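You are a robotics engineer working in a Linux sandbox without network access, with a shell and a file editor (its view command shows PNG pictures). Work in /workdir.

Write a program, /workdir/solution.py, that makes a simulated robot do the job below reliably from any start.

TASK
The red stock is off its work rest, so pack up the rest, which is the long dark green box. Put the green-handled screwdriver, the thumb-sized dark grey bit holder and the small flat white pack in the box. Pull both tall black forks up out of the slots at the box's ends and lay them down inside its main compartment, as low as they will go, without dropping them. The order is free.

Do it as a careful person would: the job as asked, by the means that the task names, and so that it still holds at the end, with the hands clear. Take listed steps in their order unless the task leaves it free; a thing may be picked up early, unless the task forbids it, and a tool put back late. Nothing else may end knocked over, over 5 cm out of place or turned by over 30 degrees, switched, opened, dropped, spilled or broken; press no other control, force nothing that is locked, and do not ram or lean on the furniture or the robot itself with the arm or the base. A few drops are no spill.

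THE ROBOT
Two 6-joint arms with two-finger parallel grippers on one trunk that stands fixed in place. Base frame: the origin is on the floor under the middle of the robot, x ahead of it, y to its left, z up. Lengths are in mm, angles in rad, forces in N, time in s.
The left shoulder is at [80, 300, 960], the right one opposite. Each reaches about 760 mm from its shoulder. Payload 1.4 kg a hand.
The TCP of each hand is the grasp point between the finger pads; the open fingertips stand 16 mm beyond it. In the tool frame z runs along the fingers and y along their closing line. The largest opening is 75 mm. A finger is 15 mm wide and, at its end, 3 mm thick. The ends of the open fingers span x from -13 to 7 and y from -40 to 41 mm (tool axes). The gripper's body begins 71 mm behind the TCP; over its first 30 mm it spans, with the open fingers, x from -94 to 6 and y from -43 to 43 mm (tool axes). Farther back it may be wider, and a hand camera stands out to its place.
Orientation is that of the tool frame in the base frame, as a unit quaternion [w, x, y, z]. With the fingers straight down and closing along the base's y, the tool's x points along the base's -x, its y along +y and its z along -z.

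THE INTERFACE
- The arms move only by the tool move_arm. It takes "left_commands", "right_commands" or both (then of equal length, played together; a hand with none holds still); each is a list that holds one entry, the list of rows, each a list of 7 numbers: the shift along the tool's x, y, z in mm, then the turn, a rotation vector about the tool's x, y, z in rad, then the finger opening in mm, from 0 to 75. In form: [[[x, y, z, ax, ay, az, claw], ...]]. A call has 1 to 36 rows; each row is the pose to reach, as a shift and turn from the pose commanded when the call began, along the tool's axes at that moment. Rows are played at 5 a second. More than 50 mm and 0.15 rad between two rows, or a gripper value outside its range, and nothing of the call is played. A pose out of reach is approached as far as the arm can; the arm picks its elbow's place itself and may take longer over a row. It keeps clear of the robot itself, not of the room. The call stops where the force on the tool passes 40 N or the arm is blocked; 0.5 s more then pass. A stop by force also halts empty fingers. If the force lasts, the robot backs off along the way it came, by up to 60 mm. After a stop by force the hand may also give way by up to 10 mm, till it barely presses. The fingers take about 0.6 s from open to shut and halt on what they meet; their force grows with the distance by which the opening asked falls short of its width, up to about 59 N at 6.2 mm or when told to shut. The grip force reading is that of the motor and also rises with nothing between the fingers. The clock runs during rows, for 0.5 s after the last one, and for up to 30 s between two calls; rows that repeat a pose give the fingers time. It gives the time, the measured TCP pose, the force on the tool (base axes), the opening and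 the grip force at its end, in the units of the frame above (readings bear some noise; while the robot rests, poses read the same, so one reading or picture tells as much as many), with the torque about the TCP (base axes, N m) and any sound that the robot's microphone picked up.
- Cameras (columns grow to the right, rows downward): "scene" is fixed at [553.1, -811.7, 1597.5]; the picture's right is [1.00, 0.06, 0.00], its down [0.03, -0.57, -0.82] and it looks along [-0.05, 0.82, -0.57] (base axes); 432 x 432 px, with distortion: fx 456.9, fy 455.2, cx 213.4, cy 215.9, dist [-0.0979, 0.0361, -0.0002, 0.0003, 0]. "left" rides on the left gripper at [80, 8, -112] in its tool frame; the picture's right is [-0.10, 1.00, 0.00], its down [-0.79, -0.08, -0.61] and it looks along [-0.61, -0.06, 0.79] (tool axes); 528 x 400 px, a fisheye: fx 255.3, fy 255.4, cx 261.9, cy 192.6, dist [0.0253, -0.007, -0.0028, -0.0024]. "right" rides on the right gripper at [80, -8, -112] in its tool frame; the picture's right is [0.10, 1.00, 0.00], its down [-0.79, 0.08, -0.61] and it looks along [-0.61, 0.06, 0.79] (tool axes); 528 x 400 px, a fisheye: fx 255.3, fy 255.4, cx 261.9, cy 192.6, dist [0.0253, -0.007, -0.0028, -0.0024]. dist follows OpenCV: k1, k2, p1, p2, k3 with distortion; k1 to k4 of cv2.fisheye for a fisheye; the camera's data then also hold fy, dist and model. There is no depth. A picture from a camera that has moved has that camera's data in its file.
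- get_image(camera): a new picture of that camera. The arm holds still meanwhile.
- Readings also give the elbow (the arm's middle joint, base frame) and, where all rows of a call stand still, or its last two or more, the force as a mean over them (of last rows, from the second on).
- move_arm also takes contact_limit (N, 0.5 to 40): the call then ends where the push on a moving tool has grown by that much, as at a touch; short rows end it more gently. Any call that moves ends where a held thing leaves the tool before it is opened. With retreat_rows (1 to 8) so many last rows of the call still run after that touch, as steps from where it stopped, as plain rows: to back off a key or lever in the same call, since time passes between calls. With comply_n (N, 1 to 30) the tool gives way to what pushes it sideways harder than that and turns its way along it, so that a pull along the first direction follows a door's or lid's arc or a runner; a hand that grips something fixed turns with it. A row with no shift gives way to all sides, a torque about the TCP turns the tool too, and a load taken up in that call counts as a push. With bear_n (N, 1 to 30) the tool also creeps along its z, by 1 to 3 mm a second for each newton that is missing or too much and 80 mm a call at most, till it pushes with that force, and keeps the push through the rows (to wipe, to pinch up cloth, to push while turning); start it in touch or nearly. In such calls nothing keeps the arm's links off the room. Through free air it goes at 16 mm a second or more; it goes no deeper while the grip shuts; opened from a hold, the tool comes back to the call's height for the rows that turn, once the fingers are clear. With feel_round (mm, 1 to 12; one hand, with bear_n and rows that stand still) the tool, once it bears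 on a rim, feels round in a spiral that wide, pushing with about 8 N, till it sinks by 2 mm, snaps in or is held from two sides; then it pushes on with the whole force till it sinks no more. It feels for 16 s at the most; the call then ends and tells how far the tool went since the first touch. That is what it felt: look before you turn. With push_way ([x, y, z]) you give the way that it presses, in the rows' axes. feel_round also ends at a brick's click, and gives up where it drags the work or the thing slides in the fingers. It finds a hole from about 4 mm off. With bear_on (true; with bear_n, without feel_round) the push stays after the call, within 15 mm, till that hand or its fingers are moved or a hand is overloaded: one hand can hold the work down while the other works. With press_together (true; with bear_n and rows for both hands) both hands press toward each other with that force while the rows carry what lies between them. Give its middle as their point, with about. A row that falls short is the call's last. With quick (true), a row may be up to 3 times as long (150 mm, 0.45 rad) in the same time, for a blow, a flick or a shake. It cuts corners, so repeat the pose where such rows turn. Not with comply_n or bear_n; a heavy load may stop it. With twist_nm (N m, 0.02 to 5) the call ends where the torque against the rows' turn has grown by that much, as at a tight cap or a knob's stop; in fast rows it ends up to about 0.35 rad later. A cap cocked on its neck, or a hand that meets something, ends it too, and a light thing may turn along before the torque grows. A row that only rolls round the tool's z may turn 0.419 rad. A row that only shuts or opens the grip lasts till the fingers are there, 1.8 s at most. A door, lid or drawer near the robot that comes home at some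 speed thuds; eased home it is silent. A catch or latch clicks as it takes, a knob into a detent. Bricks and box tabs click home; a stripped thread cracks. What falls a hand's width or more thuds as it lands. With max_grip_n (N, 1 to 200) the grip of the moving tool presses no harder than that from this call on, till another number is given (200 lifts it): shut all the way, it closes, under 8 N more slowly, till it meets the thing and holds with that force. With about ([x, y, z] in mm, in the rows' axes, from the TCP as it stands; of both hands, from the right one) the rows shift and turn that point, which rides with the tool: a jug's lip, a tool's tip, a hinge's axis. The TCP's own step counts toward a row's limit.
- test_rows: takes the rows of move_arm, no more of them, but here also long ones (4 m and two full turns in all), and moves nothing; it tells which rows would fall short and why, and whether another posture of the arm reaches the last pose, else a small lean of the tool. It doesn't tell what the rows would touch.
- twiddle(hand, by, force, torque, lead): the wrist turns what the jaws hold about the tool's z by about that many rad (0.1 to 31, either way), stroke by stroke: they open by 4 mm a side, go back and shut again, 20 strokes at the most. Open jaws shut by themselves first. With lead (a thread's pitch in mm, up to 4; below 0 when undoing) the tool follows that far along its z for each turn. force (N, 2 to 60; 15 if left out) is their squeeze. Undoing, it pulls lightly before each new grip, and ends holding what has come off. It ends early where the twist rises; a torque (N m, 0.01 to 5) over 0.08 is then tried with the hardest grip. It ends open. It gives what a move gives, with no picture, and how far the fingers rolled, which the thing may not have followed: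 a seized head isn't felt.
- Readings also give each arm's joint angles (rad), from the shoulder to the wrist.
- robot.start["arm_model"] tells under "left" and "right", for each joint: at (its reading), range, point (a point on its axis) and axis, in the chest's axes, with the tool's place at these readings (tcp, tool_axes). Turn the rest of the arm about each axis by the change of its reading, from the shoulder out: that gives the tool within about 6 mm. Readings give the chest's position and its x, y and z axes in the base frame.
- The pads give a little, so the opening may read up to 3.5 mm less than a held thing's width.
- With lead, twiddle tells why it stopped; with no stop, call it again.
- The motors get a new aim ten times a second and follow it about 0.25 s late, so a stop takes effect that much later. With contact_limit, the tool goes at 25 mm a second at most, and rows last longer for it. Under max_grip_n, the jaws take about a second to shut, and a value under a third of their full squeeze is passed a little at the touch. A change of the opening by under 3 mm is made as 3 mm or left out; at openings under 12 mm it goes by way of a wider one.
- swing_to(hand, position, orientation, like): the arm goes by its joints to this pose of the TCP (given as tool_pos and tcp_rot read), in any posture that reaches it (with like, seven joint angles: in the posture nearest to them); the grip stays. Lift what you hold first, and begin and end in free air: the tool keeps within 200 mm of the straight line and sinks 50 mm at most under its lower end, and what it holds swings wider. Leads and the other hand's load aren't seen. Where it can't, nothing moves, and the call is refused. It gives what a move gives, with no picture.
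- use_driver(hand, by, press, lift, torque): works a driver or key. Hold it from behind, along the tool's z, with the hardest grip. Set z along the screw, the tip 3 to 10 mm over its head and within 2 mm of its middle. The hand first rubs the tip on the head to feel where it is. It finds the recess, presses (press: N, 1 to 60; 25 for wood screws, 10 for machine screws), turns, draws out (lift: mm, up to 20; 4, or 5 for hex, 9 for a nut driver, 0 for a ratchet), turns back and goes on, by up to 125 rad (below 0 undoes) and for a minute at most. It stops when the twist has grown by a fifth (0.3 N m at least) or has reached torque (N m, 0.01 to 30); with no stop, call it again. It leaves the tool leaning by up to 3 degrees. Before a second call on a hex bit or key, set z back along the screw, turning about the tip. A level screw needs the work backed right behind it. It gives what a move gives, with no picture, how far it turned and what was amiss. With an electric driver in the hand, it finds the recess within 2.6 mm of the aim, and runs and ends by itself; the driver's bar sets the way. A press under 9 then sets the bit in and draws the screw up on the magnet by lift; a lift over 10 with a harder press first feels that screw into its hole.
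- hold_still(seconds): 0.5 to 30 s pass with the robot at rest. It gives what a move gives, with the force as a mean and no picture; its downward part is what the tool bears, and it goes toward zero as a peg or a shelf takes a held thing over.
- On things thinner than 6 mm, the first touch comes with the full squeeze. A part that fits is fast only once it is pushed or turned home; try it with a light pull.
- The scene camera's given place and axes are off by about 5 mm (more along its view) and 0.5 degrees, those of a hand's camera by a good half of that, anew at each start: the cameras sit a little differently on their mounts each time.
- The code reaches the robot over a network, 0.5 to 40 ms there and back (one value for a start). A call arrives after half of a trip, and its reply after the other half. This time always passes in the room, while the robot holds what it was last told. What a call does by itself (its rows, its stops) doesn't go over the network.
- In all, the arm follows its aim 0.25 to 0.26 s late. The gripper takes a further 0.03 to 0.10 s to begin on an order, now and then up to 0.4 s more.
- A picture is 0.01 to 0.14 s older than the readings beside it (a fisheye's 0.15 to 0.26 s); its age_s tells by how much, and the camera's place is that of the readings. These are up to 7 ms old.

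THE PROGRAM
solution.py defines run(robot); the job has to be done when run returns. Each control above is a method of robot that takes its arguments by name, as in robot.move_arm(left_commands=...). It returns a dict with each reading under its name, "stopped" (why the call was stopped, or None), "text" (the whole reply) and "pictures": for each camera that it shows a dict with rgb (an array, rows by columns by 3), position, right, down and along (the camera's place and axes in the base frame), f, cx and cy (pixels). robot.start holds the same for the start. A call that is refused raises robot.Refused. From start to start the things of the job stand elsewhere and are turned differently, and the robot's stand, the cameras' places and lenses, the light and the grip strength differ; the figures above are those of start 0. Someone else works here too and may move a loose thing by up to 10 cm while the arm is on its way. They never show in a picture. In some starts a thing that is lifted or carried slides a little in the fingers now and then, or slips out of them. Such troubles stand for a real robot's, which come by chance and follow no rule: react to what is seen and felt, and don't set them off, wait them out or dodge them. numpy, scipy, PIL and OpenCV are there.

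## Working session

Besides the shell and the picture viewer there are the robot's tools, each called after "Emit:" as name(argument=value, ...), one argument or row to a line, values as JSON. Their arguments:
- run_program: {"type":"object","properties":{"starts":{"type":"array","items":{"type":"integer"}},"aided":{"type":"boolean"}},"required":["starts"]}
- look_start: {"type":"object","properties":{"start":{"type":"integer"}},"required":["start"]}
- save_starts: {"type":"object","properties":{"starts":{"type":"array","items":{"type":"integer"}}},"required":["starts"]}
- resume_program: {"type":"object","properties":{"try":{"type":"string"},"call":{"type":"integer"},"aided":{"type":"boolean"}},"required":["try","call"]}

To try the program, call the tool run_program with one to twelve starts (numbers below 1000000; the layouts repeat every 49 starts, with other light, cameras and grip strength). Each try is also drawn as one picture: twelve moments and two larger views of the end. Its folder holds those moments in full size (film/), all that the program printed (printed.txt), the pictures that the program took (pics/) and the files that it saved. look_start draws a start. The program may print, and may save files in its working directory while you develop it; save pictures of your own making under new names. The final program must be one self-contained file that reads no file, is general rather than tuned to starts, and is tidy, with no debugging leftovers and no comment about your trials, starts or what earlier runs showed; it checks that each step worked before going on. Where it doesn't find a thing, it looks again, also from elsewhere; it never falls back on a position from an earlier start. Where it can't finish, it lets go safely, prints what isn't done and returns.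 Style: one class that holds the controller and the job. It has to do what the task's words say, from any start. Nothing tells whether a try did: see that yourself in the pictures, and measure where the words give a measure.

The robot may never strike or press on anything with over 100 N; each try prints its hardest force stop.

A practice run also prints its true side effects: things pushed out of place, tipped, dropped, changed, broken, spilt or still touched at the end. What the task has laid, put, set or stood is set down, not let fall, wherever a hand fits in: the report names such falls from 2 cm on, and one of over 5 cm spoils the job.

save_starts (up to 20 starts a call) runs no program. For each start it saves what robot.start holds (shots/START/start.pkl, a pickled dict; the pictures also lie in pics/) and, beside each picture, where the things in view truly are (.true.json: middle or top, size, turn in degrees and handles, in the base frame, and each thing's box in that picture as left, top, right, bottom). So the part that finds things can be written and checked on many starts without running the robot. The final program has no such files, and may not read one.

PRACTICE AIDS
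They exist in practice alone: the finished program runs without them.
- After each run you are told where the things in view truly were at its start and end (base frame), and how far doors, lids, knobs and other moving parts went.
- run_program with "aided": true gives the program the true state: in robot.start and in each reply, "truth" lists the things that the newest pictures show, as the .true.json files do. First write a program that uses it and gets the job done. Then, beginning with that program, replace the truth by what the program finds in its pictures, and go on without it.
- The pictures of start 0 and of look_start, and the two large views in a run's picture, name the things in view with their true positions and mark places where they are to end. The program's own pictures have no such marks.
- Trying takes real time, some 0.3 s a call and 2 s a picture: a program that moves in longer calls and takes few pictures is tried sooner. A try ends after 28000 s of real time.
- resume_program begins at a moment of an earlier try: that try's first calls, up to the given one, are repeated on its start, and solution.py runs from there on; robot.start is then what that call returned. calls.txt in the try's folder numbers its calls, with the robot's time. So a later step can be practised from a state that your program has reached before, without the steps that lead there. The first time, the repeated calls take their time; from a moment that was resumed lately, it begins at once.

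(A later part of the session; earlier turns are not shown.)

```bash
cd /workdir
cat src/head.py src/base.py src/model.py src/ctrl.py
```

```text
"""Packs up the work rest: the three small things and both forks go into its box.

The arms are soft and read their poses some degrees off, so they are first calibrated on what their cameras see.
The two cans in the box are shifted a little to make room. Then the small things are set down along the walls, and the
forks are pulled and laid flat, one on the other. Every step is checked, and tried again after a new look if it failed.

Lengths are in mm and angles in rad; poses are 4 x 4 matrices.
"""
from collections import Counter

import cv2
import numpy as np
from scipy import ndimage
from scipy.spatial.transform import Rotation

SIDE = {'left': 1, 'right': -1}
OTHER = {'left': 'right', 'right': 'left'}
JOINTS = [0, 1, 3, 4, 5, 6]
RANGE = np.array([[-2.583, 3.019], [-1.536, 2.059], [0.035, 3.054],
                  [-1.536, 1.536], [0.035, 3.107], [-2.059, 2.059]])
UPPER, FORE, BEND = 264.0, np.hypot(245, 60), np.arctan2(60, 245)
DEG = np.pi / 180
BENCH = 900.0
CHANCE = np.random.default_rng(0)


def shift(x=0.0, y=0.0, z=0.0):
    """Translations as 4 x 4 matrices; like all helpers here it takes arrays too."""
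    p = np.stack(np.broadcast_arrays(x, y, z), -1)
    T = np.tile(np.eye(4), p.shape[:-1] + (1, 1))
    T[..., :3, 3] = p
    return T


def turn(axis, angle):
    i, j = {'x': (1, 2), 'y': (2, 0), 'z': (0, 1)}[axis]
    T = np.tile(np.eye(4), np.shape(angle) + (1, 1))
    T[..., i, i] = T[..., j, j] = np.cos(angle)
    T[..., j, i], T[..., i, j] = np.sin(angle), -np.sin(angle)
    return T


def from_twist(v):
    """A pose from a shift and a rotation vector."""
    v = np.asarray(v, float)
    T = shift(v[..., 0], v[..., 1], v[..., 2])
    T[..., :3, :3] = Rotation.from_rotvec(v[..., 3:].reshape(-1, 3)).as_matrix().reshape(T[..., :3, :3].shape)
    return T


def to_twist(T):
    spin = Rotation.from_matrix(T[..., :3, :3].reshape(-1, 3, 3)).as_rotvec()
    return np.concatenate([T[..., :3, 3], spin.reshape(T[..., :3, 3].shape)], -1)


def apply(T, points):
    return np.asarray(points) @ np.swapaxes(T[..., :3, :3], -1, -2) + T[..., None, :3, 3]


def dot(a, b):
    return np.einsum('...i,...i', a, b)


def norm(v):
    return np.sqrt(dot(v, v))


def unit(v):
    return v / np.maximum(norm(v), 1e-9)[..., None]


inv = np.linalg.inv
DOWN = turn('y', np.pi)


def links(side, q):
    """Frames of upper arm, forearm, wrist and tool for the six joint angles."""
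    q = np.moveaxis(np.asarray(q, float), -1, 0)
    upper = shift(60, 300 * side, 960) @ turn('z', -side * q[0]) @ shift(20) @ turn('y', q[1])
    fore = upper @ shift(z=UPPER) @ turn('y', q[2] - np.pi / 2)
    wrist = fore @ shift(245, 0, 60) @ turn('y', q[3] - np.pi / 2)
    tool = wrist @ shift(z=-74) @ turn('x', side * (q[4] - np.pi / 2)) @ turn('z', side * q[5])
    return upper, fore, wrist, tool @ DOWN @ shift(44, 0, 166.3)


def fk(side, q):
    return links(side, q)[-1]


def ik(side, T):
    """Joint angles for tool poses; where the arm is too short, the elbow comes out overstretched."""
    W = shift(-60, -300 * side, -960) @ T @ shift(-44, 0, -166.3) @ DOWN
    yaw = np.arctan2(W[..., 1, 3], W[..., 0, 3])
    W = turn('z', -yaw) @ W
    swing = np.arcsin(np.clip(-W[..., 1, 2], -1, 1))
    pitch = np.arctan2(W[..., 0, 2], W[..., 2, 2])
    roll = np.arctan2(W[..., 1, 0], W[..., 1, 1])
    r, z = W[..., 0, 3] - 20 + 74 * np.sin(pitch), W[..., 2, 3] + 74 * np.cos(pitch)
    c = (r * r + z * z - UPPER ** 2 - FORE ** 2) / (2 * UPPER * FORE)
    elbow = np.arccos(np.clip(c, -1, 1)) - np.sqrt(np.maximum(c - 1, 0))
    lean = np.arctan2(r, z) - np.arctan2(FORE * np.sin(elbow), UPPER + FORE * np.cos(elbow))
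    nod = (pitch - lean - elbow - BEND + 2 * np.pi) % (2 * np.pi) - np.pi
    return np.stack([-side * yaw, lean, elbow + BEND, nod, np.pi / 2 + side * swing, side * roll], -1)


def project(picture, points):
    """Pixels of points given in the camera's frame."""
    k = picture['dist']
    x, y, z = np.moveaxis(points, -1, 0)
    if picture['model'] == 'fisheye':
        r = np.maximum(np.hypot(x, y), 1e-9)
        a = np.arctan2(r, z)
        gain = a * np.polyval([k[3], k[2], k[1], k[0], 1], a * a) / r
    else:
        z = np.maximum(z, 1e-3)
        gain = np.polyval([k[1], k[0], 1], np.minimum((x * x + y * y) / z ** 2, 2)) / z
    return np.stack([picture['f'] * gain * x + picture['cx'], picture['fy'] * gain * y + picture['cy']], -1)


def unproject(picture, pixels):
    """Unit rays of pixels in the camera's frame."""
    k = picture['dist']
    xy = (np.asarray(pixels, float) - [picture['cx'], picture['cy']]) / [picture['f'], picture['fy']]
    d = a = np.maximum(norm(xy)[..., None], 1e-9)
    fisheye = picture['model'] == 'fisheye'
    for _ in range(8):
        a = d / np.polyval([k[3], k[2], k[1], k[0], 1] if fisheye else [k[1], k[0], 1], a * a)
    a = a if fisheye else np.arctan(a)
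    return np.concatenate([xy / d * np.sin(a), np.cos(a)], -1)


def between(A, B, count):
    """Poses on the straight way from A to B, both included."""
    t = np.linspace(0, 1, count).reshape((-1,) + (1,) * (np.broadcast(A, B).ndim - 1))
    return A @ from_twist(t * to_twist(inv(A) @ B))


def search(score, low, high, size=240, rounds=14):
    """The parameters within bounds that score best, and their score. In each slice of the first parameter's range
    a swarm starts from the best of many random tries, and learns from round to round where to go and how to spread."""
    low, span = np.array(low, float), np.subtract(high, low)
    count, swarms = len(low), max(size // 40, 1)
    weights = np.log((size // swarms // 4 + 0.5) / np.arange(1, size // swarms // 4 + 1))
    weights /= weights.sum()
    tried = CHANCE.random((4 * size, count))
    tried[:, 0] = np.linspace(0, 1, len(tried))
    scores = score(low + span * tried)
    middles = tried[[part[scores[part].argmax()] for part in np.array_split(np.arange(len(tried)), swarms)]]
    best = scores.max(), tried[scores.argmax()]
    spreads = np.eye(count) * (0.3 * len(tried) ** (-1 / np.count_nonzero(span))) ** 2
    for _ in range(rounds):
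        steps = CHANCE.normal(size=(swarms, size // swarms, count)) @ np.swapaxes(np.linalg.cholesky(spreads), -1, -2)
        tried = np.clip(middles[:, None] + steps, 0, 1)
        scores = score(low + span * tried.reshape(-1, count))
        if scores.max() > best[0]:
            best = scores.max(), tried.reshape(-1, count)[scores.argmax()]
        ranks = np.argsort(-scores.reshape(swarms, -1))[:, :len(weights), None]
        steps = np.take_along_axis(tried, ranks, 1) - middles[:, None]
        middles = middles + weights @ steps
        spreads = 0.7 * spreads + 0.3 * (np.swapaxes(steps, 1, 2) * weights) @ steps + 1e-9 * np.eye(count)
    return low + span * best[1], best[0]


def along(corners, step=10.0, closed=True):
    """Points at even steps along a polygon or polyline."""
    c = np.asarray(corners, float)
    ends = zip(c, np.roll(c, -1, 0) if closed else c[1:])
    return np.concatenate([np.linspace(a, b, int(norm(b - a) / step) + 1, endpoint=False)
                           for a, b in ends] + [c[-1:]] * (not closed))


def rounded(x, y, half_x, half_y, radius):
    """Signed distance from a rectangle with round corners."""
    a, b = abs(x) - half_x + radius, abs(y) - half_y + radius
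    return np.hypot(np.maximum(a, 0), np.maximum(b, 0)) + np.minimum(np.maximum(a, b), 0) - radius


def block_distance(T, half, points):
    x, y, z = (abs(points @ T[:3, k] - T[:3, 3] @ T[:3, k]) - half[k] for k in range(3))
    outside = np.sqrt(np.maximum(x, 0) ** 2 + np.maximum(y, 0) ** 2 + np.maximum(z, 0) ** 2)
    return outside + np.minimum(np.maximum(np.maximum(x, y), z), 0)


# The hand in the tool frame. A finger's y is counted from its pad.
FINGER = np.concatenate([
    along([(7, 0, 16), (-13, 0, 16), (-95, 0, -64), (7, 0, -64)], 14),
    along([(7, 3, 16), (-13, 3, 16), (-95, 26, -64), (7, 26, -64)], 10),
    along([(-8, 3, 16), (-40, 26, -64)], 12, False)])
PALM = np.concatenate([along([(7, 43, z), (-94, 43, z), (-94, -43, z), (7, -43, z)], 18) for z in (-71, -101)])
BALLS = [(3, x, 0, -114, 13) for x in range(0, 70, 16)] + [(3, 85, 0, -117, 21)]
BALLS += [(3, -44, 0, z, 33) for z in (-120, -145, -170)]
BALLS += [(2, 0, 0, 0, 46), (2, 0, 0, -45, 44), (2, 45, 0, -74, 40), (2, 75, 0, -74, 40)]
BALLS += [(1, x, 0, 60, 40) for x in range(20, 220, 40)] + [(0, 0, 0, z, 45) for z in range(60, 290, 50)]
BALLS = np.array(BALLS, float)


def hand_parts(opening):
    """Points of the palm and of the two fingers."""
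    half = np.multiply.outer(opening, [0, 0.5, 0])[..., None, :]
    return [PALM + 0 * half, FINGER + half, (FINGER + half) * [1, -1, 1]]


# The box about the middle of its base: x across, y along it.
FLOOR, LEDGE, RIM = 12.0, 98.0, 115.0


def box_height(x, y):
    inner = rounded(x, y, 98, 258, 22)
    height = np.interp(inner, [0, 18, 27, 27.1], [FLOOR, LEDGE, LEDGE, RIM])
    holder = (abs(x + 5) < 65) & ((y < -240) | (y > 233))
    ribs = (abs(abs(x + 5) - 61) < 4) & ((y < -226) | (y > 195))
    height = np.where(holder | ribs, np.maximum(height, 103), height)
    handles = (abs(x) < 62) & (abs(y) < 310)
    return np.where(rounded(x, y, 133, 292, 50) < 0, height, RIM * handles)


# Half outlines of the forks: across, and up from the foot.
FORK_THICK, FORK_MIDDLE, FORK_WEIGHT, PULL = 25.0, 100.0, 1.3, 80.0
FORKS = {
    'wide fork': [(54, 0), (56, 55), (55, 150), (46, 170), (52, 185), (55, 218), (36, 218), (23, 171), (0, 131)],
    'narrow fork': [(54, 0), (56, 55), (52, 112), (47, 116), (47, 140), (39, 146), (39, 158), (51, 169), (47, 195),
                    (52, 225), (50, 231), (25, 231), (17, 172), (0, 135)]}


def edge_grasp(up, out, dip):
    """The tool's pose in a fork's frame when it reaches in over the near edge and holds the fork by its faces."""
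    return shift(-out, 0, up) @ turn('y', dip - np.pi / 2) @ DOWN


def tilted(pose, way, angle):
    """A lying fork's pose with its near edge raised about its far edge."""
    return pose @ shift(55, way * FORK_THICK / 2) @ turn('z', way * angle) @ shift(-55, -way * FORK_THICK / 2)


# The cans that are kept in the box: radius along their length.
CANS = {'degreaser': [(-62, 26), (62, 26)],
        'oil can': [(-69, 30.5), (46, 30.5), (58, 25), (65, 12), (71, 10), (72, 7), (87, 7)]}
CAN_SHIFT, CAN_TURN = 40.0, 21 * DEG  # the most that a can is moved and turned

# The small things about their middles.
SCREWDRIVER = [(-40, 8), (-36, 11.5), (-15, 12.5), (12, 11), (30, 7.5), (40, 9), (48, 7), (50, 2.5), (102, 2.5)]
BIT_HOLDER = [(-20, 9), (-17, 9.8), (6, 9.8), (11, 7.5), (12, 4.8), (32, 4.8)]
PACK = np.array([18.0, 7.0, 25.0])
# Where each may be held along its length.
ITEMS = {'screwdriver': (-22, 10), 'bit holder': (-8, 5), 'pack': (-17, 17)}
# Where they may go, across and along the box, best first: beside its walls, out of the forks' way.
ANYWHERE = (-85, 45), (-200, 190)
NEAR_WALL = [((-85, -45), (30, 190)), ((-85, -55), (-210, 30))]
ROOMS = {'screwdriver': [((20, 80), (-160, -60)), ANYWHERE], 'bit holder': NEAR_WALL, 'pack': NEAR_WALL}
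# How far from the planned place a thing may come to rest: along itself, sideways and in turn.
REACH = {'screwdriver': (40, 90, 0.7), 'bit holder': (15, 15, np.pi), 'pack': (15, 15, np.pi),
         'wide fork': (20, 40, 0.2), 'narrow fork': (20, 40, 0.2)}
# The strip of bench between the robot and the box.
STRIP = np.stack(np.meshgrid(np.arange(-320, -60, 3.0), np.arange(-420, 330, 3.0), indexing='ij'), -1)

CELL = 2.5
GRID = np.stack(np.meshgrid(np.arange(-200, 200, CELL), np.arange(-370, 370, CELL), indexing='ij'), -1)
BOX_HEIGHTS = box_height(*np.moveaxis(GRID, -1, 0))
LEVELS = CELL * np.arange(76)
UNDER_RIM = (abs(GRID[..., :1]) > 106 + 0.2 * LEVELS) & (LEVELS < 90)


def distance_field(heights, undersides=0 * BOX_HEIGHTS):
    hollow = (LEVELS >= BOX_HEIGHTS[..., None]) & (LEVELS < undersides[..., None])
    solid = (LEVELS < heights[..., None]) & ~hollow & ~UNDER_RIM
    steps = ndimage.distance_transform_edt(~solid) - ndimage.distance_transform_edt(solid) + solid - 0.5
    return (CELL * steps).astype(np.float32)


def field_distance(field, points):
    cell = (points - [*GRID[0, 0], 0]) / CELL
    inside = np.clip(cell, 0, np.array(field.shape) - 1)
    d = ndimage.map_coordinates(field, np.moveaxis(inside, -1, 0), order=1)
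    return np.hypot(np.maximum(d, 0), CELL * norm(cell - inside)) + np.minimum(d, 0)


def cells(points):
    """Where points of the box frame lie on the grid."""
    index = np.clip(np.round((points[..., :2] - GRID[0, 0]) / CELL), 0, np.array(GRID.shape[:2]) - 1)
    return tuple(np.moveaxis(index.astype(int), -1, 0))


def height_map(things):
    """The heights in and round the box with things lying in it, and those of the things' undersides."""
    heights, undersides = BOX_HEIGHTS.copy(), BOX_HEIGHTS + 200
    for name, pose in things.items():
        points = apply(pose, SHAPES[name]['dense'])
        np.maximum.at(heights, cells(points), points[:, 2])
        np.minimum.at(undersides, cells(points), points[:, 2])
    return heights, undersides


def wedged(name, pose, give):
    """A thing's pose in the box once a fork has wedged it aside: the screwdriver rolls up to the far wall, and the
    degreaser as far as it gives."""
    if name == 'screwdriver':
        handle = apply(pose, [[0, 0, -36], [0, 0, 40]])
        return shift(np.clip(94 - handle[:, 0].min(), 4, 14)) @ pose
    return shift(y=give * (name == 'degreaser')) @ pose


PARKED = np.array([-25, -25, 85, 80, 90, 0]) * DEG
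SLOTS = {'wide fork': shift(-2, 253, 50), 'narrow fork': shift(-2, -260, 50)}
PULLS = {'wide fork': 'left', 'narrow fork': 'right'}
POSTURES = np.array([[8, 2, 91, 78, 90, 0], [7, -12, 97, 60, 84, 77], [44, 25, 48, 70, 115, 7],
                     [28, -12, 97, 60, 96, -77], [-29, -10, 94, 48, 38, -17]]) * DEG


def fitness(clear, slack):
    """Zero for a pose with room to spare and joints well within their range, far below for one that is ruled out."""
    return (2 * np.minimum(clear - 9, 0) + 12 * np.minimum(clear - 4, 0)
            + np.minimum(slack - 5, 0) + 6 * np.minimum(slack - 1, 0))


# Likely errors: of the joint readings and of a camera on its mount, and the joints' play from move to move.
ERROR = np.r_[np.array([1.5, 1.5, 1.5, 3, 3, 4]) * DEG, 2.5, 2.5, 3.5, 0.005, 0.005, 0.005]
CAMERAS = {'left': ERROR, 'right': ERROR, 'scene': 2 * ERROR}
PLAY = np.array([0.15, 0.1, 0.1, 0.15, 0.15, 0.15]) * DEG
FRICTION = np.array([0.15, 0.45, 0.28, 0.25, 0.22, 0.27]) * DEG
GRAZE = 7.5  # bench and floor count as this much lower, since a fingertip may graze them
STIFFNESS = np.array([80, 80, 80, 10, 10, 10]) * 1000.0


def sag(q):
    """How far the shoulder gives beyond its reading under the arm's weight."""
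    reach = UPPER * np.sin(q[..., 1]) + FORE * np.sin(q[..., 1] + q[..., 2] - BEND)
    return (reach[..., None] - 300) * [0, 0.0015 * DEG, 0, 0, 0, 0]


class Packer:
    """Calibrates the arms on what the hands see, then packs the rest."""

    def __init__(self, robot):
        self.robot, self.state = robot, robot.start
        self.error = {camera: np.zeros(12) for camera in CAMERAS}
        self.lag = {hand: np.zeros(6) for hand in SIDE}  # how far friction makes each joint trail its command
        self.lead = {hand: np.zeros(6) for hand in SIDE}  # how far each is commanded ahead to bear the load
        self.opening = {hand: 75.0 for hand in SIDE}
        self.held = {}  # by hand: the name of what it holds and the tool's pose in that thing's frame
        self.box = self.site = np.eye(4)  # where the box is, and where it was at first
        self.standing = dict(SLOTS)  # the forks still in their slots, in the box frame
        self.blocks = {}  # other obstacles by name: pose and half sizes
        self.lying = {}  # the small things that were seen on the bench
        self.packed = {}  # the things that lie in the box, in its frame
        self.kept = {}  # where the cans lay in it at first
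        self.fallen = {}  # where things were when they slipped out of the fingers, in its frame
        self.snags = Counter()  # how often each thing was held back on its way down
        self.sweeps, self.draws = -1, 0  # count the looks along the strip and the goes at the oil can
        self.map_box()

    def note(self, *a): pass
    def peek(self, *a): pass
    def where(self, *a): pass

    # Moving

    def call(self, name, **arguments):
        reply = getattr(self.robot, name)(**arguments)
        if 'time' in reply:
            self.state = reply
        return reply

    def reading(self, hand):
        return np.array(self.state[hand + '_joint angles'])[JOINTS]

    def joints(self, hand):
        q = self.reading(hand)
        return q + sag(q) + self.error[hand][:6]

    def pose(self, hand):
        return fk(SIDE[hand], self.joints(hand))

    def width(self, hand):
        return self.state[hand + '_grip_width']

    def load(self, hand):
        """Points of the held thing in the tool frame."""
        if hand not in self.held:
            return np.zeros((0, 3))
        name, grasp = self.held[hand]
        return apply(inv(grasp), SHAPES[name]['outer'])

    def droop(self, hand, q):
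        """How far the joints give under the weight of a held fork."""
        name, grasp = self.held.get(hand, (None, None))
        if name not in FORKS:
            return 0 * q
        middle = apply(inv(grasp), [[0, 0, FORK_MIDDLE]])
        up, down = (apply(fk(SIDE[hand], q[:, None] + step * np.eye(6)), middle)[..., 0, 2] for step in (0.005, -0.005))
        return FORK_WEIGHT * 100 * (up - down) / STIFFNESS

    def play(self, hand, path, opening=None, pace=30.0):
        """Follows true tool poses at `pace` mm a row, easing in and out. Tells whether it ran to the end."""
        side = SIDE[hand]
        path = np.concatenate([self.pose(hand)[None], path])
        steps = to_twist(inv(path[:-1]) @ path[1:])
        lengths = np.maximum(norm(steps[:, :3]), 300 * norm(steps[:, 3:]))
        marks = np.r_[0, np.cumsum(lengths + 1e-6)]
        count = int(np.ceil(1.4 * marks[-1] / pace))
        t = np.minimum(np.arange(count + 2) / count, 1)
        t -= 0.3 * np.sin(2 * np.pi * t) / (2 * np.pi)
        at = np.minimum(np.interp(t * marks[-1], marks, np.arange(len(marks))), len(steps) - 1e-9)
        q = ik(side, path[at.astype(int)] @ from_twist(steps[at.astype(int)] * (at % 1)[:, None]))
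        if self.slack(hand, q).min() < min(self.slack(hand, q[0]), 0) - 8:
            raise RuntimeError(f'the {hand} arm does not reach that far')
        leads = self.droop(hand, q)
        leads += (1 - t[:, None]) * (self.lead[hand] - leads[0])
        q = q - sag(q) - self.error[hand][:6]
        lags = [self.lag[hand]]
        for step in np.diff(q, axis=0):
            lags.append(np.clip(lags[-1] + step, -FRICTION, FRICTION))
        poses = fk(side, q + lags + leads)
        openings = self.opening[hand] + t * (0 if opening is None else opening - self.opening[hand])
        for part in np.array_split(np.arange(1, len(t)), (len(t) + 34) // 36):
            rows = np.c_[to_twist(inv(poses[part[0] - 1]) @ poses[part]), openings[part].clip(0, 75)]
            reply = self.call('move_arm', **{hand + '_commands': [rows.tolist()]})
            last = part[-1]
            self.lag[hand] = np.clip(q[last] + lags[last] - self.reading(hand), -FRICTION, FRICTION)
            self.lead[hand], self.opening[hand] = leads[last], openings[last]
            if reply['stopped'] or 'out of reach' in reply['text']:
                self.call('hold_still', seconds=1.0)
                return False
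        return True

    def miss(self, hand, target):
        """How far the tool is from a pose; a degree counts as a millimetre."""
        return norm(to_twist(inv(self.pose(hand)) @ target) / [1, 1, 1, DEG, DEG, DEG])

    def follow(self, hand, path, opening=None, pace=8.0, give_up=14.0):
        """Goes through poses one by one, each from where the soft joints have got to, unless it is held back."""
        openings = np.linspace(self.opening[hand], self.opening[hand] if opening is None else opening, len(path) + 1)
        for T, opening in zip(path, openings[1:]):
            self.play(hand, T[None], opening, pace)
            self.check_hold(hand)
            if self.settle(hand, T, give_up, 1) > give_up:
                return False
        return True

    def settle(self, hand, target, within=2.5, tries=3):
        """Corrects what friction has left, asking less from try to try and ending at a stop. Tells what remains."""
        for k in range(tries):
            if self.miss(hand, target) > within + k:
                if not self.play(hand, between(self.pose(hand), target, 4)[2:3], pace=8):
                    break
        return self.miss(hand, target)

    def grip(self, hand, opening, **limits):
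        self.opening[hand] = min(float(opening), 75.0)
        self.call('move_arm', **{hand + '_commands': [[[0.0] * 6 + [self.opening[hand]]] * 3]}, **limits)
        return self.width(hand)

    def go(self, hand, target, room=20.0, pace=40.0):
        """Goes round all obstacles to a pose in free air."""
        for _ in range(3):
            way = self.route(hand, self.joints(hand), ik(SIDE[hand], target), room)
            if way is None:
                self.withdraw(hand)
                continue
            arrived = self.play(hand, fk(SIDE[hand], way), pace=pace)
            self.check_hold(hand)
            if arrived:
                return
        raise RuntimeError(f'the {hand} arm does not get through')

    def check_hold(self, hand):
        if hand in self.held and self.width(hand) < 4:
            name, grasp = self.held.pop(hand)
            self.fallen[name] = inv(self.box) @ self.pose(hand) @ inv(grasp)
            if name in FORKS:
                self.standing[name] = SLOTS[name]  # until it is seen not to have dropped back
            raise RuntimeError('it slipped out of the fingers')

    def park(self, hand):
        if abs(self.joints(hand) - PARKED).max() > 0.2:
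            self.go(hand, fk(SIDE[hand], PARKED))

    # Keeping clear

    def map_box(self, without=None):
        self.ground, undersides = height_map({name: pose for name, pose in self.packed.items() if name != without})
        self.field = distance_field(self.ground - GRAZE * (self.ground == FLOOR), undersides)

    def distance(self, points, skip=()):
        """How far points are from the bench and from all obstacles but those named."""
        above = points[..., 2] - self.box[2, 3] + GRAZE
        d = np.minimum(field_distance(self.field, apply(inv(self.box), points)), above)
        forks = {name: bounds(name, self.box @ pose) for name, pose in self.standing.items()}
        for name, block in {**forks, **self.blocks}.items():
            if name not in skip:
                d = np.minimum(d, block_distance(*block, points))
        return d

    def balls(self, hand, q):
        """Middles of the balls that cover the arm, the wrist and the camera."""
        frames = np.stack(links(SIDE[hand], q), -3)[..., BALLS[:, 0].astype(int), :, :]
        return apply(frames, BALLS[:, None, 1:4])[..., 0, :]

    def slack(self, hand, q):
        """Degrees that the tightest joint has left. An almost straight elbow magnifies friction into force, so it
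        counts as a limit, and one to keep well away from."""
        q = q - self.error[hand][:6]
        left, bent = np.minimum(q - RANGE[:, 0], RANGE[:, 1] - q), q[..., 2] - BEND - 14 * DEG
        return np.min([left.min(-1), bent, bent / 3], 0) / DEG

    def room(self, hand, T, opening, load=None, skip=()):
        """Clearance of the arm, and of its load, at tool poses, and the slack of its joints."""
        q = ik(SIDE[hand], T)
        points = np.concatenate(hand_parts(opening) + ([] if load is None else [load]), -2)
        d = np.concatenate([self.distance(apply(T, points), skip),
                            self.distance(self.balls(hand, q), skip) - BALLS[:, 4]], -1)
        return d.min(-1) + np.minimum(d, 0).sum(-1), self.slack(hand, q)

    def way_out(self, hand, start, opening, least=5):
        """Tool poses from a tight place into free air; each step is chosen for the room that lies ahead."""
        path, load, ahead = [start], self.load(hand), np.array([0.5, 1, 2, 3])[:, None, None]

        def steps(X):
            return np.concatenate([12 * unit(X[..., :3]), X[..., 3:]], -1)

        def score(X):
            clear, slack = self.room(hand, path[-1] @ from_twist(ahead * steps(X)), opening, load, ['strip'])
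            up_and_back = unit(X[:, :3]) @ (path[-1][2, :3] - [0, 0, 1])
            return ((np.minimum(slack - 5, 0) - 10 * np.exp(-clear / 10)).sum(0) + 2 * up_and_back
                    - 10 * norm(X[:, 3:]))

        def free(T):
            lowest = apply(inv(self.box) @ T, np.r_[[[0, 0, 16]], load])[:, 2].min()
            return self.room(hand, T, opening, load)[0] > 22 and (lowest > RIM or len(path) > 10)

        while len(path) <= least or not free(path[-1]):
            if len(path) > 25:
                raise RuntimeError(f'there is no free way for the {hand} hand')
            limit = np.repeat([1, 0.06], 3)
            path.append(path[-1] @ from_twist(steps(search(score, -limit, limit, 48, 7)[0])))

    def route(self, hand, start, goal, room):
        """Joint angles along a short way that keeps clear of the things and of the robot itself, or None."""
        others = self.balls(OTHER[hand], self.joints(OTHER[hand]))
        own, load = BALLS[:, 0] < 2, self.load(hand)
        opening = self.width(hand)

        def clearance(q):
            T, balls = fk(SIDE[hand], q), self.balls(hand, q)
            outer = np.concatenate([apply(T, np.r_[PALM[::6], [[0, 0, 16]], load[::3]]), balls[:, BALLS[:, 0] == 3]], 1)
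            to_own = norm(outer[:, :, None] - balls[:, None, own]) - BALLS[own, 4]
            to_other = norm(outer[:, :, None] - others) - BALLS[:, 4] - 40
            return np.min([self.room(hand, T, opening, load)[0], to_own.min((1, 2)), to_other.min((1, 2)),
                           outer[..., 0].min(1) - 120], 0)

        def length(a, b):
            return norm((b - a) * [450, 450, 400, 250, 200, 120])

        ends = clearance(np.array([start, goal])) - 2

        def leg(a, b):
            return np.linspace(a, b, int(length(a, b) / 12) + 2)[1:]

        def free(q):
            need = np.minimum(room, np.minimum(ends[0] + 0.15 * length(q, start), ends[1] + 0.15 * length(q, goal)))
            return all((clearance(q[k]) >= need[k]).all() for k in (slice(None, None, 5), slice(None)))

        if free(leg(start, goal)):
            return leg(start, goal)
        vias = start + CHANCE.uniform(-0.2, 1.2, (1500, 1)) * (goal - start)
        detours = CHANCE.normal([0, -0.5, 0, 0, 0, 0], [0.4, 0.4, 0.5, 0.5, 0.3, 0.5], (1500, 6))
        vias += CHANCE.random((1500, 1)) * detours
        vias = vias[self.slack(hand, vias) > 4]
        vias = vias[clearance(vias) > room]
        trees = [[start]], [[goal]]  # chains of vias that can be reached from either end
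        for via in vias[np.argsort(length(start, vias) + length(vias, goal))]:
            for tree in trees:
                for chain in (tree[0], min(tree, key=lambda chain: length(chain[-1], via))):
                    if free(leg(chain[-1], via)):
                        tree.append(chain + [via])
                        break
            out, back = (tree[-1] for tree in trees)
            if out[-1] is back[-1]:
                chain = out + back[-2::-1]
                return np.concatenate([leg(a, b) for a, b in zip(chain, chain[1:])])
        return None
```

```bash
cd /workdir && cat src/hands.py src/cans.py src/forks.py
```

```text
    # Taking and putting

    def holder(self, name):
        return next((hand for hand, (thing, _) in self.held.items() if thing == name), None)

    def approach(self, hand, target, opening):
        """Goes to where the way into a tight place begins, and gives that way."""
        way = self.way_out(hand, target, opening)[::-1]
        self.go(hand, way[0])
        return way

    def withdraw(self, hand, least=4):
        self.follow(hand, self.way_out(hand, self.pose(hand), self.width(hand), least)[1:], give_up=40)

    def take(self, hand, name, pose, grasp, opening, locate):
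        """Closes a hand on a thing, after a last look at it from close by."""
        self.grip(hand, opening)
        way = self.approach(hand, pose @ grasp, opening)
        views = [self.look(hand), self.look('scene')]
        self.check_box(views[1:], 10)
        seen = locate(views)
        way = seen @ inv(pose) @ way
        if norm((way[-1] - pose @ grasp)[:3, 3]) > 12:
            raise RuntimeError('it is no longer where it was')
        if not self.follow(hand, way[1:]) or self.settle(hand, way[-1], tries=5) > 7:
            raise RuntimeError('the hand does not get to it')
        width = self.grip(hand, 0, max_grip_n=200 if name in FORKS else 30)
        if not -6 < width - np.ptp(SHAPES[name]['outer'] @ grasp[:3, 1]) < 3:
            self.grip(hand, opening)
            raise RuntimeError('the fingers did not close on it')
        self.held[hand] = name, grasp
        self.fallen.pop(name, None)

    def lower(self, hand, target, within):
        """Brings a held thing down into the box, once it is seen that the box is still there."""
        name, way = self.held[hand][0], self.approach(hand, target, self.width(hand))
        views = [self.look(hand), self.look('scene')]
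        self.check_hold(hand)
        self.check_box(views)
        if name in FORKS and self.locate_held(hand, views) > 8:
            raise RuntimeError('it has slid in the fingers')
        self.follow(hand, way[1:])
        miss = self.settle(hand, way[-1])
        self.check_hold(hand)
        self.note('lowered', miss)
        if miss > within + 8 * self.snags[name]:
            self.snags[name] += 1
            raise RuntimeError('something is in the way in the box')

    def release(self, hand, opening):
        """Eases the grip, so that the thing settles between the fingers, then opens. Tells where the thing is."""
        pose = self.pose(hand) @ inv(self.held.pop(hand)[1])
        self.follow(hand, self.pose(hand)[None], self.width(hand) + 4)
        self.grip(hand, opening)
        return pose

    def set_aside(self, name):
        """Puts what could not be packed down on a free part of the bench, as flat as the hand allows."""
        hand = self.holder(name)
        load, opening = self.load(hand), self.width(hand) + 20

        def poses(X):
            T = self.site @ shift(*X[:, :2].T) @ turn('z', X[:, 2]) @ turn('y', X[:, 3]) @ DOWN @ turn('z', X[:, 4])
            return shift(z=self.box[2, 3] - apply(T, load)[..., 2].min(1)) @ T

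        def score(X):
            points = apply(poses(X), load)
            to_edge = apply(inv(self.site), points)[..., 0] - STRIP[..., 0].min()
            clear = np.minimum(self.distance(points + [0, 0, 20], ['strip']) - 10, to_edge).min(1)
            return (fitness(*self.room(hand, poses(X), opening, skip=['strip'])) + fitness(clear, 9)
                    - points[..., 2].max(1) + self.box[2, 3])

        X, _ = search(score, (-330, -300, -1.5, -1.5, -2), (-150, 200, 1.5, 0.3, 2), 240, 30)
        self.note('aside', _, X)
        way = self.approach(hand, poses(X[None])[0], opening)
        self.follow(hand, way[1:])
        self.settle(hand, way[-1])
        self.blocks[name] = bounds(name, self.release(hand, opening))
        self.withdraw(hand)

    # Making room

    def best_tool(self, poses, score, low, high):
        """The hand that does best, and the tool's pose for it."""
        found = {hand: search(lambda X: score(hand, X), low, high, 240, 30) for hand in SIDE}
        hand = max(found, key=lambda hand: found[hand][1])
        self.note('tool', hand, found[hand][1], found[hand][0])
        if found[hand][1] < -60:
            raise RuntimeError('no hand gets to it')
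        self.park(OTHER[hand])
        return hand, poses(found[hand][0][None])[0]

    def draw_can(self, name, distance):
        """Grips a can and draws it along the floor, base first, to that distance from where it lay at first."""
        pose = self.box @ self.packed[name]
        place = shift(*(self.box @ self.kept[name] @ shift(z=-distance) - pose)[:3, 3]) @ pose
        attitude, heading = shift(*-pose[:3, 3]) @ pose, np.arctan2(pose[1, 2], pose[0, 2])

        def grasps(X):
            flip, along, about, lean, depth = X.T
            tool = turn('z', heading + np.pi * np.floor(flip)) @ turn('x', about) @ turn('y', lean)
            return shift(z=along) @ inv(attitude) @ tool @ DOWN @ shift(3, 0, -depth)

        def score(hand, X):
            value = fitness(*self.room(hand, np.array([pose, place])[:, None] @ grasps(X), 75.0)).min(0)
            return value - 0.03 * abs(X[:, 1]) - 0.3 * X[:, 4]

        self.map_box(name)
        hand, grasp = self.best_tool(grasps, score, (0, -55, -1, -1, 0), (1.99, 35, 1, 1, 8))
        self.map_box()
        self.take(hand, name, pose, grasp, 75.0, lambda views: self.refind(name, pose, views[0]))
        goal = shift(*(place - pose)[:3, 3]) @ self.pose(hand)
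        self.follow(hand, between(self.pose(hand), goal, 6)[1:], give_up=25)
        self.settle(hand, goal)
        self.where('can')
        self.packed[name] = inv(self.box) @ self.release(hand, 75)
        self.map_box()
        self.withdraw(hand)

    def roll_can(self, name, distance, lever):
        """Pushes a can toward the box's left end with the closed fingertips, `lever` of the way to its near end."""
        pose, (half, radius) = self.packed[name], CANS[name][-1]
        frame = self.box @ shift(*pose[:3, 3]) @ turn('z', np.arctan(pose[1, 2] / pose[0, 2]))

        def touches(X):
            heading, tilt, roll, along, height = X.T
            tool = turn('z', heading) @ turn('y', -tilt) @ DOWN @ turn('z', roll)
            T = shift(along, 0, height) @ tool @ shift(3, 0, -16)
            x, y, z = np.moveaxis(apply(T, np.concatenate(hand_parts(0.0))), -1, 0)
            ahead = np.where((abs(z) < radius) & (abs(x) < half + 8), y + np.sqrt(abs(radius ** 2 - z ** 2)), -radius)
            first = np.arange(len(X)), ahead.argmax(1)
            return shift(y=-ahead[first]) @ T, abs(z[first]) + 0.3 * abs(along + lever * half)

        def score(hand, X):
            T, off = touches(X)
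            return fitness(*self.room(hand, frame @ shift(y=[[-10], [distance]]) @ T, 0.0)).min(0) - off

        self.map_box(name)
        low, high = (-2, 0, -2.5, 15 - half, -12), (1.5, 1.2, 2.5, 0, 5)
        hand, touch = self.best_tool(lambda X: touches(X)[0], score, low, high)
        self.map_box()
        self.grip(hand, 0)
        stroke = frame @ shift(y=np.r_[-10, np.linspace(0, distance, 7)]) @ touch
        way = self.approach(hand, stroke[0], 0.0)
        self.check_box([self.look('scene')], 10)
        off = (self.refind(name, self.box @ pose, self.look(hand)) - self.box @ pose)[:3, 3]
        way, stroke = (shift(*frame[:3, 1] * (frame[:3, 1] @ off)) @ path for path in (way, stroke))
        if not self.follow(hand, way[1:]) or self.settle(hand, way[-1]) > 11:
            raise RuntimeError('the hand does not get to it')
        self.follow(hand, stroke[1:], give_up=20)
        self.where('can')
        self.packed[name] = inv(self.box) @ self.pose(hand) @ inv(frame @ touch) @ self.box @ pose
        self.map_box()
        self.withdraw(hand)
        self.grip(hand, 75)

    def make_room(self):
        """Shifts the cans a little toward the box's left end, so that the forks can lie flat beside them."""
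        def displacement(name):
            if not self.look_after(name, (15, 30, 0.4)):
                raise RuntimeError(f'the {name} is not to be seen in the box')
            return (self.packed[name] - self.kept[name])[:2, 3]

        if len(self.kept) < len(CANS) or self.kept['oil can'][1, 2] > -0.8:
            raise RuntimeError('the cans do not lie so that they can be shifted')
        while True:
            drawn = displacement('oil can') if self.draws else np.zeros(2)
            if (drawn[1] > CAN_SHIFT / 2 and norm(drawn) < CAN_SHIFT + 6) or self.draws > 4:
                break
            self.draws += 1
            self.draw_can('oil can', CAN_SHIFT)
        expected = np.inf
        for strokes_left in range(6, -1, -1):
            left = CAN_SHIFT - norm(displacement('degreaser'))
            pose, (_, radius) = self.packed['degreaser'], CANS['degreaser'][-1]
            short = -apply(pose, SHAPES['degreaser']['dense'])[:, 1].min()
            gap = norm(apply(inv(pose) @ self.packed['oil can'], SHAPES['oil can']['outer'])[:, :2]).min() - radius
            turned = np.arccos(abs(pose[:3, 2] @ self.kept['degreaser'][:3, 2]) - 1e-9)
            self.note('room', short, gap, left, turned / DEG, expected)
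            distance = min(short + 2, gap, left, 3 + 72 * (CAN_TURN - turned))
            if distance < 6 or not strokes_left:
                return
            distance += np.clip((short - expected) / 2, 0, 5)  # part of what the last stroke lost before it bore
            expected = short - distance
            self.roll_can('degreaser', distance, 0.65 if turned < 14 * DEG else 0.25)


    # The forks

    def resting_places(self, name, way):
        """The lowest poses in the box's empty half, from the near wall to the far one, in which a fork lies with its
        prongs toward `way` times y; and for each a cost for the height that is likely if it lands a little off."""
        shape, walls = SHAPES[name], distance_field(BOX_HEIGHTS)
        grounds = [height_map({thing: wedged(thing, pose, give) for thing, pose in self.packed.items()})[0]
                   for give in (8, 0)]
        points = np.r_[shape['outer'], shape['inner']] - [0, 0, FORK_MIDDLE]
        points = points[way * points[:, 1] > 0]
        roll, pitch = np.mgrid[-20:21:2, -18:18.1:1.5].reshape(2, -1) * DEG
        flat = turn('x', -way * np.pi / 2)
        tilts = turn('x', pitch) @ turn('y', roll) @ flat
        rises = np.float32(apply(tilts, points)[..., 2])
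        spots = np.stack(np.mgrid[-5:53:CELL, -145:-55:CELL], -1)
        found = {}
        for yaw in np.arange(-12, 13, 3) * DEG:
            covered = cells(spots[:, :, None] + apply(turn('z', yaw) @ flat, points)[:, :2])
            under = np.float32([ground[covered] for ground in grounds])
            heights = np.array([(under - rise).max(-1) for rise in rises])
            tilt, height = heights.argmin(0), heights.min(0)
            squares = np.mean((height + rises.max(1)[tilt] / 2) ** 2, 0)
            costs = np.sqrt(ndimage.gaussian_filter(squares, 1.4)) + 20 * abs(yaw)
            for i in range(2, len(spots) - 2, 2):
                j = costs[i].argmin()
                attitude = turn('z', yaw) @ tilts[tilt[0, i, j]]
                pose = shift(*spots[i, j], height[0, i, j]) @ attitude @ shift(z=-FORK_MIDDLE)
                swept = apply(shift(z=8) @ tilted(pose, way, np.arange(0, 40, 12) * DEG), shape['outer'])
                cost = costs[i, j] + 2 * max(3 - field_distance(walls, swept).min(), 0)
                if cost < found.get(i, (np.inf,))[0]:
                    found[i] = cost, pose
        return [np.array([found[i][k] for i in sorted(found)]) for k in (1, 0)]

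    def grasp_fitness(self, hand, name, grasps):
        """Whether the pads lie well on a fork, near its middle, the palm clears it, and it can be pulled like that."""
        shape = SHAPES[name]
        pads = apply(grasps, [[-3, 0, 10], [-3, 0, -5]])[:, :, None, ::2]
        inset, inner = (norm(pads - shape[part][:, ::2]).min(-1) for part in ('outer', 'inner'))
        value = 2 * np.minimum((inset * np.sign(9 - inner)).min(1) - 12, 0)
        value += 4 * np.minimum(-70 - apply(grasps, PALM)[..., 0].max(1), 0) - abs(grasps[:, 2, 3] - FORK_MIDDLE) / 30
        if name in self.standing and hand == PULLS[name]:
            taking = self.box @ self.standing[name] @ grasps
            stages = np.array([taking @ shift(z=-40), taking, shift(z=PULL) @ taking])
            value += fitness(*self.room(hand, stages, 60.0, skip=[name])).min(0)
        return value

    def plan_release(self, hand, name, places, grasp=None):
        """Chooses one of the places, the grasp unless it is given, and the way to lay a fork down.

        No hand fits over a flat fork that far out. So its far edge is set down first; then the jaws open and
        the near edge rides down the lower finger, which goes as deep as the wall allows."""
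        rests, costs = places
        way, half = np.sign(rests[0, 1, 2]), np.array(FORKS[name], float)
        flank = half[:half[:, 1].argmax() + 1]

        def poses(X):
            which, up, out, dip, first, last = X[:, :6].T
            rest = self.box @ shift(y=4 * self.snags[name]) @ rests[which.astype(int)]
            held = edge_grasp(up, out, dip) if grasp is None else grasp + 0 * rest
            touch = tilted(rest, way, first) @ held
            crossing = held[:, 2, 3] - (held[:, 0, 3] + 54) * held[:, 2, 2] / held[:, 0, 2]
            edge = shift(-np.interp(crossing, flank[:, 1], flank[:, 0]), way * FORK_THICK / 2, crossing)
            free = from_twist(np.c_[0 * X[:, :3], X[:, 6:]]) @ touch
            free[:, :3, 3] = (tilted(rest, way, last) @ edge)[:, :3, 3]
            return held, touch, free @ shift(3, -way * 37.5, -16)

        def score(X):
            held, touch, free = poses(X)
            stages = np.array([shift(z=20) @ touch, touch, between(touch, free, 3)[1], free, free @ shift(z=-15)])
            openings = np.array([25, 25, 50, 75, 75])[:, None]
            value = fitness(*self.room(hand, stages, openings, skip=[name])).min(0)
            value += self.grasp_fitness(hand, name, held) if grasp is None else 0
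            first, last = X[:, 4:6].T / DEG
            value -= first / 10 + np.interp(last, [0, 12, 19, 50], [0, 12, 30, 240]) + 3 * norm(X[:, 6:])
            return value - 3 * costs[X[:, 0].astype(int)]

        low = [0, 40, 22, -30 * DEG, 15 * DEG, 4 * DEG] + [-0.4] * 3
        high = [len(rests) - 0.01, 160, 42, 45 * DEG, 65 * DEG, 50 * DEG] + [0.4] * 3
        X, value = search(score, low, high, 240, 36)
        held, touch, free = (T[0] for T in poses(X[None]))
        self.note('release', name, hand, way, value, X * np.r_[1, 1, 1, [1 / DEG] * 6], apply(rests[int(X[0])], [[0, 0, 100]]))
        return {'rest': rests[int(X[0])], 'grasp': held, 'touch': touch, 'free': free, 'value': value}

    def in_slot(self, name):
        """Whether a fork shows in its slot."""
        self.standing[name], y = SLOTS[name], SLOTS[name][1, 3]
        edges = moved(SLOTS[name], SHAPES[name]['edges'])
        view = self.vantage(PULLS[name], (-240, y, 180), (0, y, 190))
        _, share = self.fit([view], self.box, edges[edges[:, 0, 2] > RIM], (3, 3, 2, 0, 0, 0.005))
        self.note('back in slot', share)
        return share > 0.25

    def pull(self, hand, name, grasp):
        """Takes a fork by its near edge and draws it straight up out of its slot."""
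        def locate(views):
            self.check_box(views)
            box, _ = self.fit(views, self.box, self.rest_edges(), (3, 3, 2, 0, 0, 0.005))
            self.note('slot', _, to_twist(inv(self.box) @ box))
            return box @ self.standing[name]

        self.take(hand, name, self.box @ self.standing[name], grasp, 60.0, locate)
        start = self.pose(hand)
        for _ in range(20):
            risen = self.pose(hand)[2, 3] - start[2, 3]
            if risen > PULL - 6:
                del self.standing[name]
                return
            self.follow(hand, [shift(z=min(risen + 14, PULL)) @ start])
        raise RuntimeError('it does not come out of its slot')

    def locate_held(self, hand, views):
        """Measures how a fork sits in the fingers, and tells how far that is from what was thought."""
        name, grasp = self.held[hand]
        edges = moved(inv(grasp), SHAPES[name]['edges'])
        pose, _ = self.fit(views, self.pose(hand), edges, (4, 1, 4, 0.01, 0.1, 0.01))
        self.note('held', _, to_twist(inv(self.pose(hand)) @ pose) * np.r_[1, 1, 1, [1 / DEG] * 3])
        self.held[hand] = name, grasp @ inv(pose) @ self.pose(hand)
        return self.miss(hand, pose)

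    def hand_over(self, giver, grasp):
        """Passes a fork to the other hand, which takes it by its other edge."""
        taker, (name, given) = OTHER[giver], self.held[giver]
        flip = turn('z', np.pi)

        def poses(X):
            return (self.box @ shift(*X[:, :3].T) @ turn('z', X[:, 3] - SIDE[giver] * np.pi / 2) @ turn('y', X[:, 4])
                    @ turn('x', X[:, 5]) @ shift(z=-FORK_MIDDLE))

        def score(X):
            value, arms = -norm(X[:, :3] - [-40, 0, 150]) / 20, []
            for hand, T, load in ((giver, poses(X) @ given, self.load(giver)), (taker, poses(X) @ flip @ grasp, None)):
                clear, slack = self.room(hand, np.array([T, T @ shift(z=-60)]), 75.0, load)
                value += fitness(clear - 25, slack - 8).min(0)
                arms.append(self.balls(hand, ik(SIDE[hand], T)))
            apart = norm(arms[0][:, :, None] - arms[1][:, None]) - BALLS[:, 4] - BALLS[:, 4:]
            return value + np.minimum(apart.min((1, 2)) - 40, 0)

        X, _ = search(score, (-260, -250, 130, -1, -1, -2), (40, 250, 350, 1, 1, 2), 240, 30)
        self.note('hand over', _, X * np.r_[1, 1, 1, [1 / DEG] * 3])
        meeting = poses(X[None])[0] @ given
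        self.go(giver, meeting)
        self.settle(giver, meeting, 4)
        pose = self.pose(giver) @ inv(given) @ flip
        self.blocks[name] = bounds(name, pose)

        def locate(views):
            seen, _ = self.fit(views[:1], pose, SHAPES[name]['edges'], (4, 4, 4, 0.02, 0.02, 0.02))
            self.note('offered', _, to_twist(inv(pose) @ seen) * np.r_[1, 1, 1, [1 / DEG] * 3])
            return seen

        self.take(taker, name, pose, grasp, 75.0, locate)
        del self.held[giver]
        for hand in (taker, giver):
            self.play(hand, self.pose(hand)[None])
        self.grip(giver, 75)
        self.follow(giver, self.pose(giver) @ shift(z=[-20, -40, -60, -80]), give_up=40)
        self.blocks[name] = bounds(name, self.pose(taker) @ inv(grasp))
        self.park(giver)
        del self.blocks[name]

    def pack_fork(self, name):
        ways = [self.resting_places(name, way) for way in (1, -1)]
        ways = [places for places in ways if places[1].min() < min(costs.min() for _, costs in ways) + 20]

        def best(hand, grasp=None):
            plans = [self.plan_release(hand, name, places, grasp) for places in ways]
            return max(plans, key=lambda plan: plan['value'])

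        if name not in self.standing and not self.holder(name):
            raise RuntimeError('it has fallen where it cannot be taken up')
        hand, hopeless = self.holder(name) or PULLS[name], -480
        other = best(OTHER[hand])
        if name in self.standing:
            self.park(OTHER[hand])
            plan = best(hand)
            grasp = plan['grasp']
            if max(plan['value'], other['value']) < hopeless:
                raise RuntimeError('no hand can lay it in the box')
            if plan['value'] < other['value'] - 14:
                X, _ = search(lambda X: self.grasp_fitness(hand, name, edge_grasp(*X.T)), (60, 30, 0), (160, 42, 0.6))
                grasp = edge_grasp(*X)
            self.pull(hand, name, grasp)
        self.locate_held(hand, [self.look(hand), self.look('scene')])
        plan = best(hand, self.held[hand][1])
        if plan['value'] < other['value'] - 22:
            self.hand_over(hand, other['grasp'])
            hand = OTHER[hand]
            self.locate_held(hand, [self.look(hand), self.look('scene')])
            plan = best(hand, self.held[hand][1])
        if plan['value'] < hopeless:
            raise RuntimeError('no hand can lay it in the box')
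        self.lower(hand, plan['touch'], 22)
        self.where('fork')
        del self.held[hand]
        self.follow(hand, between(self.pose(hand), plan['free'], 7)[1:], 75, give_up=25)
        self.settle(hand, plan['free'], 4)
        self.follow(hand, plan['free'] @ shift(z=[-8, -16]))
        self.packed[name] = plan['rest']
        self.map_box()
        self.withdraw(hand)
```

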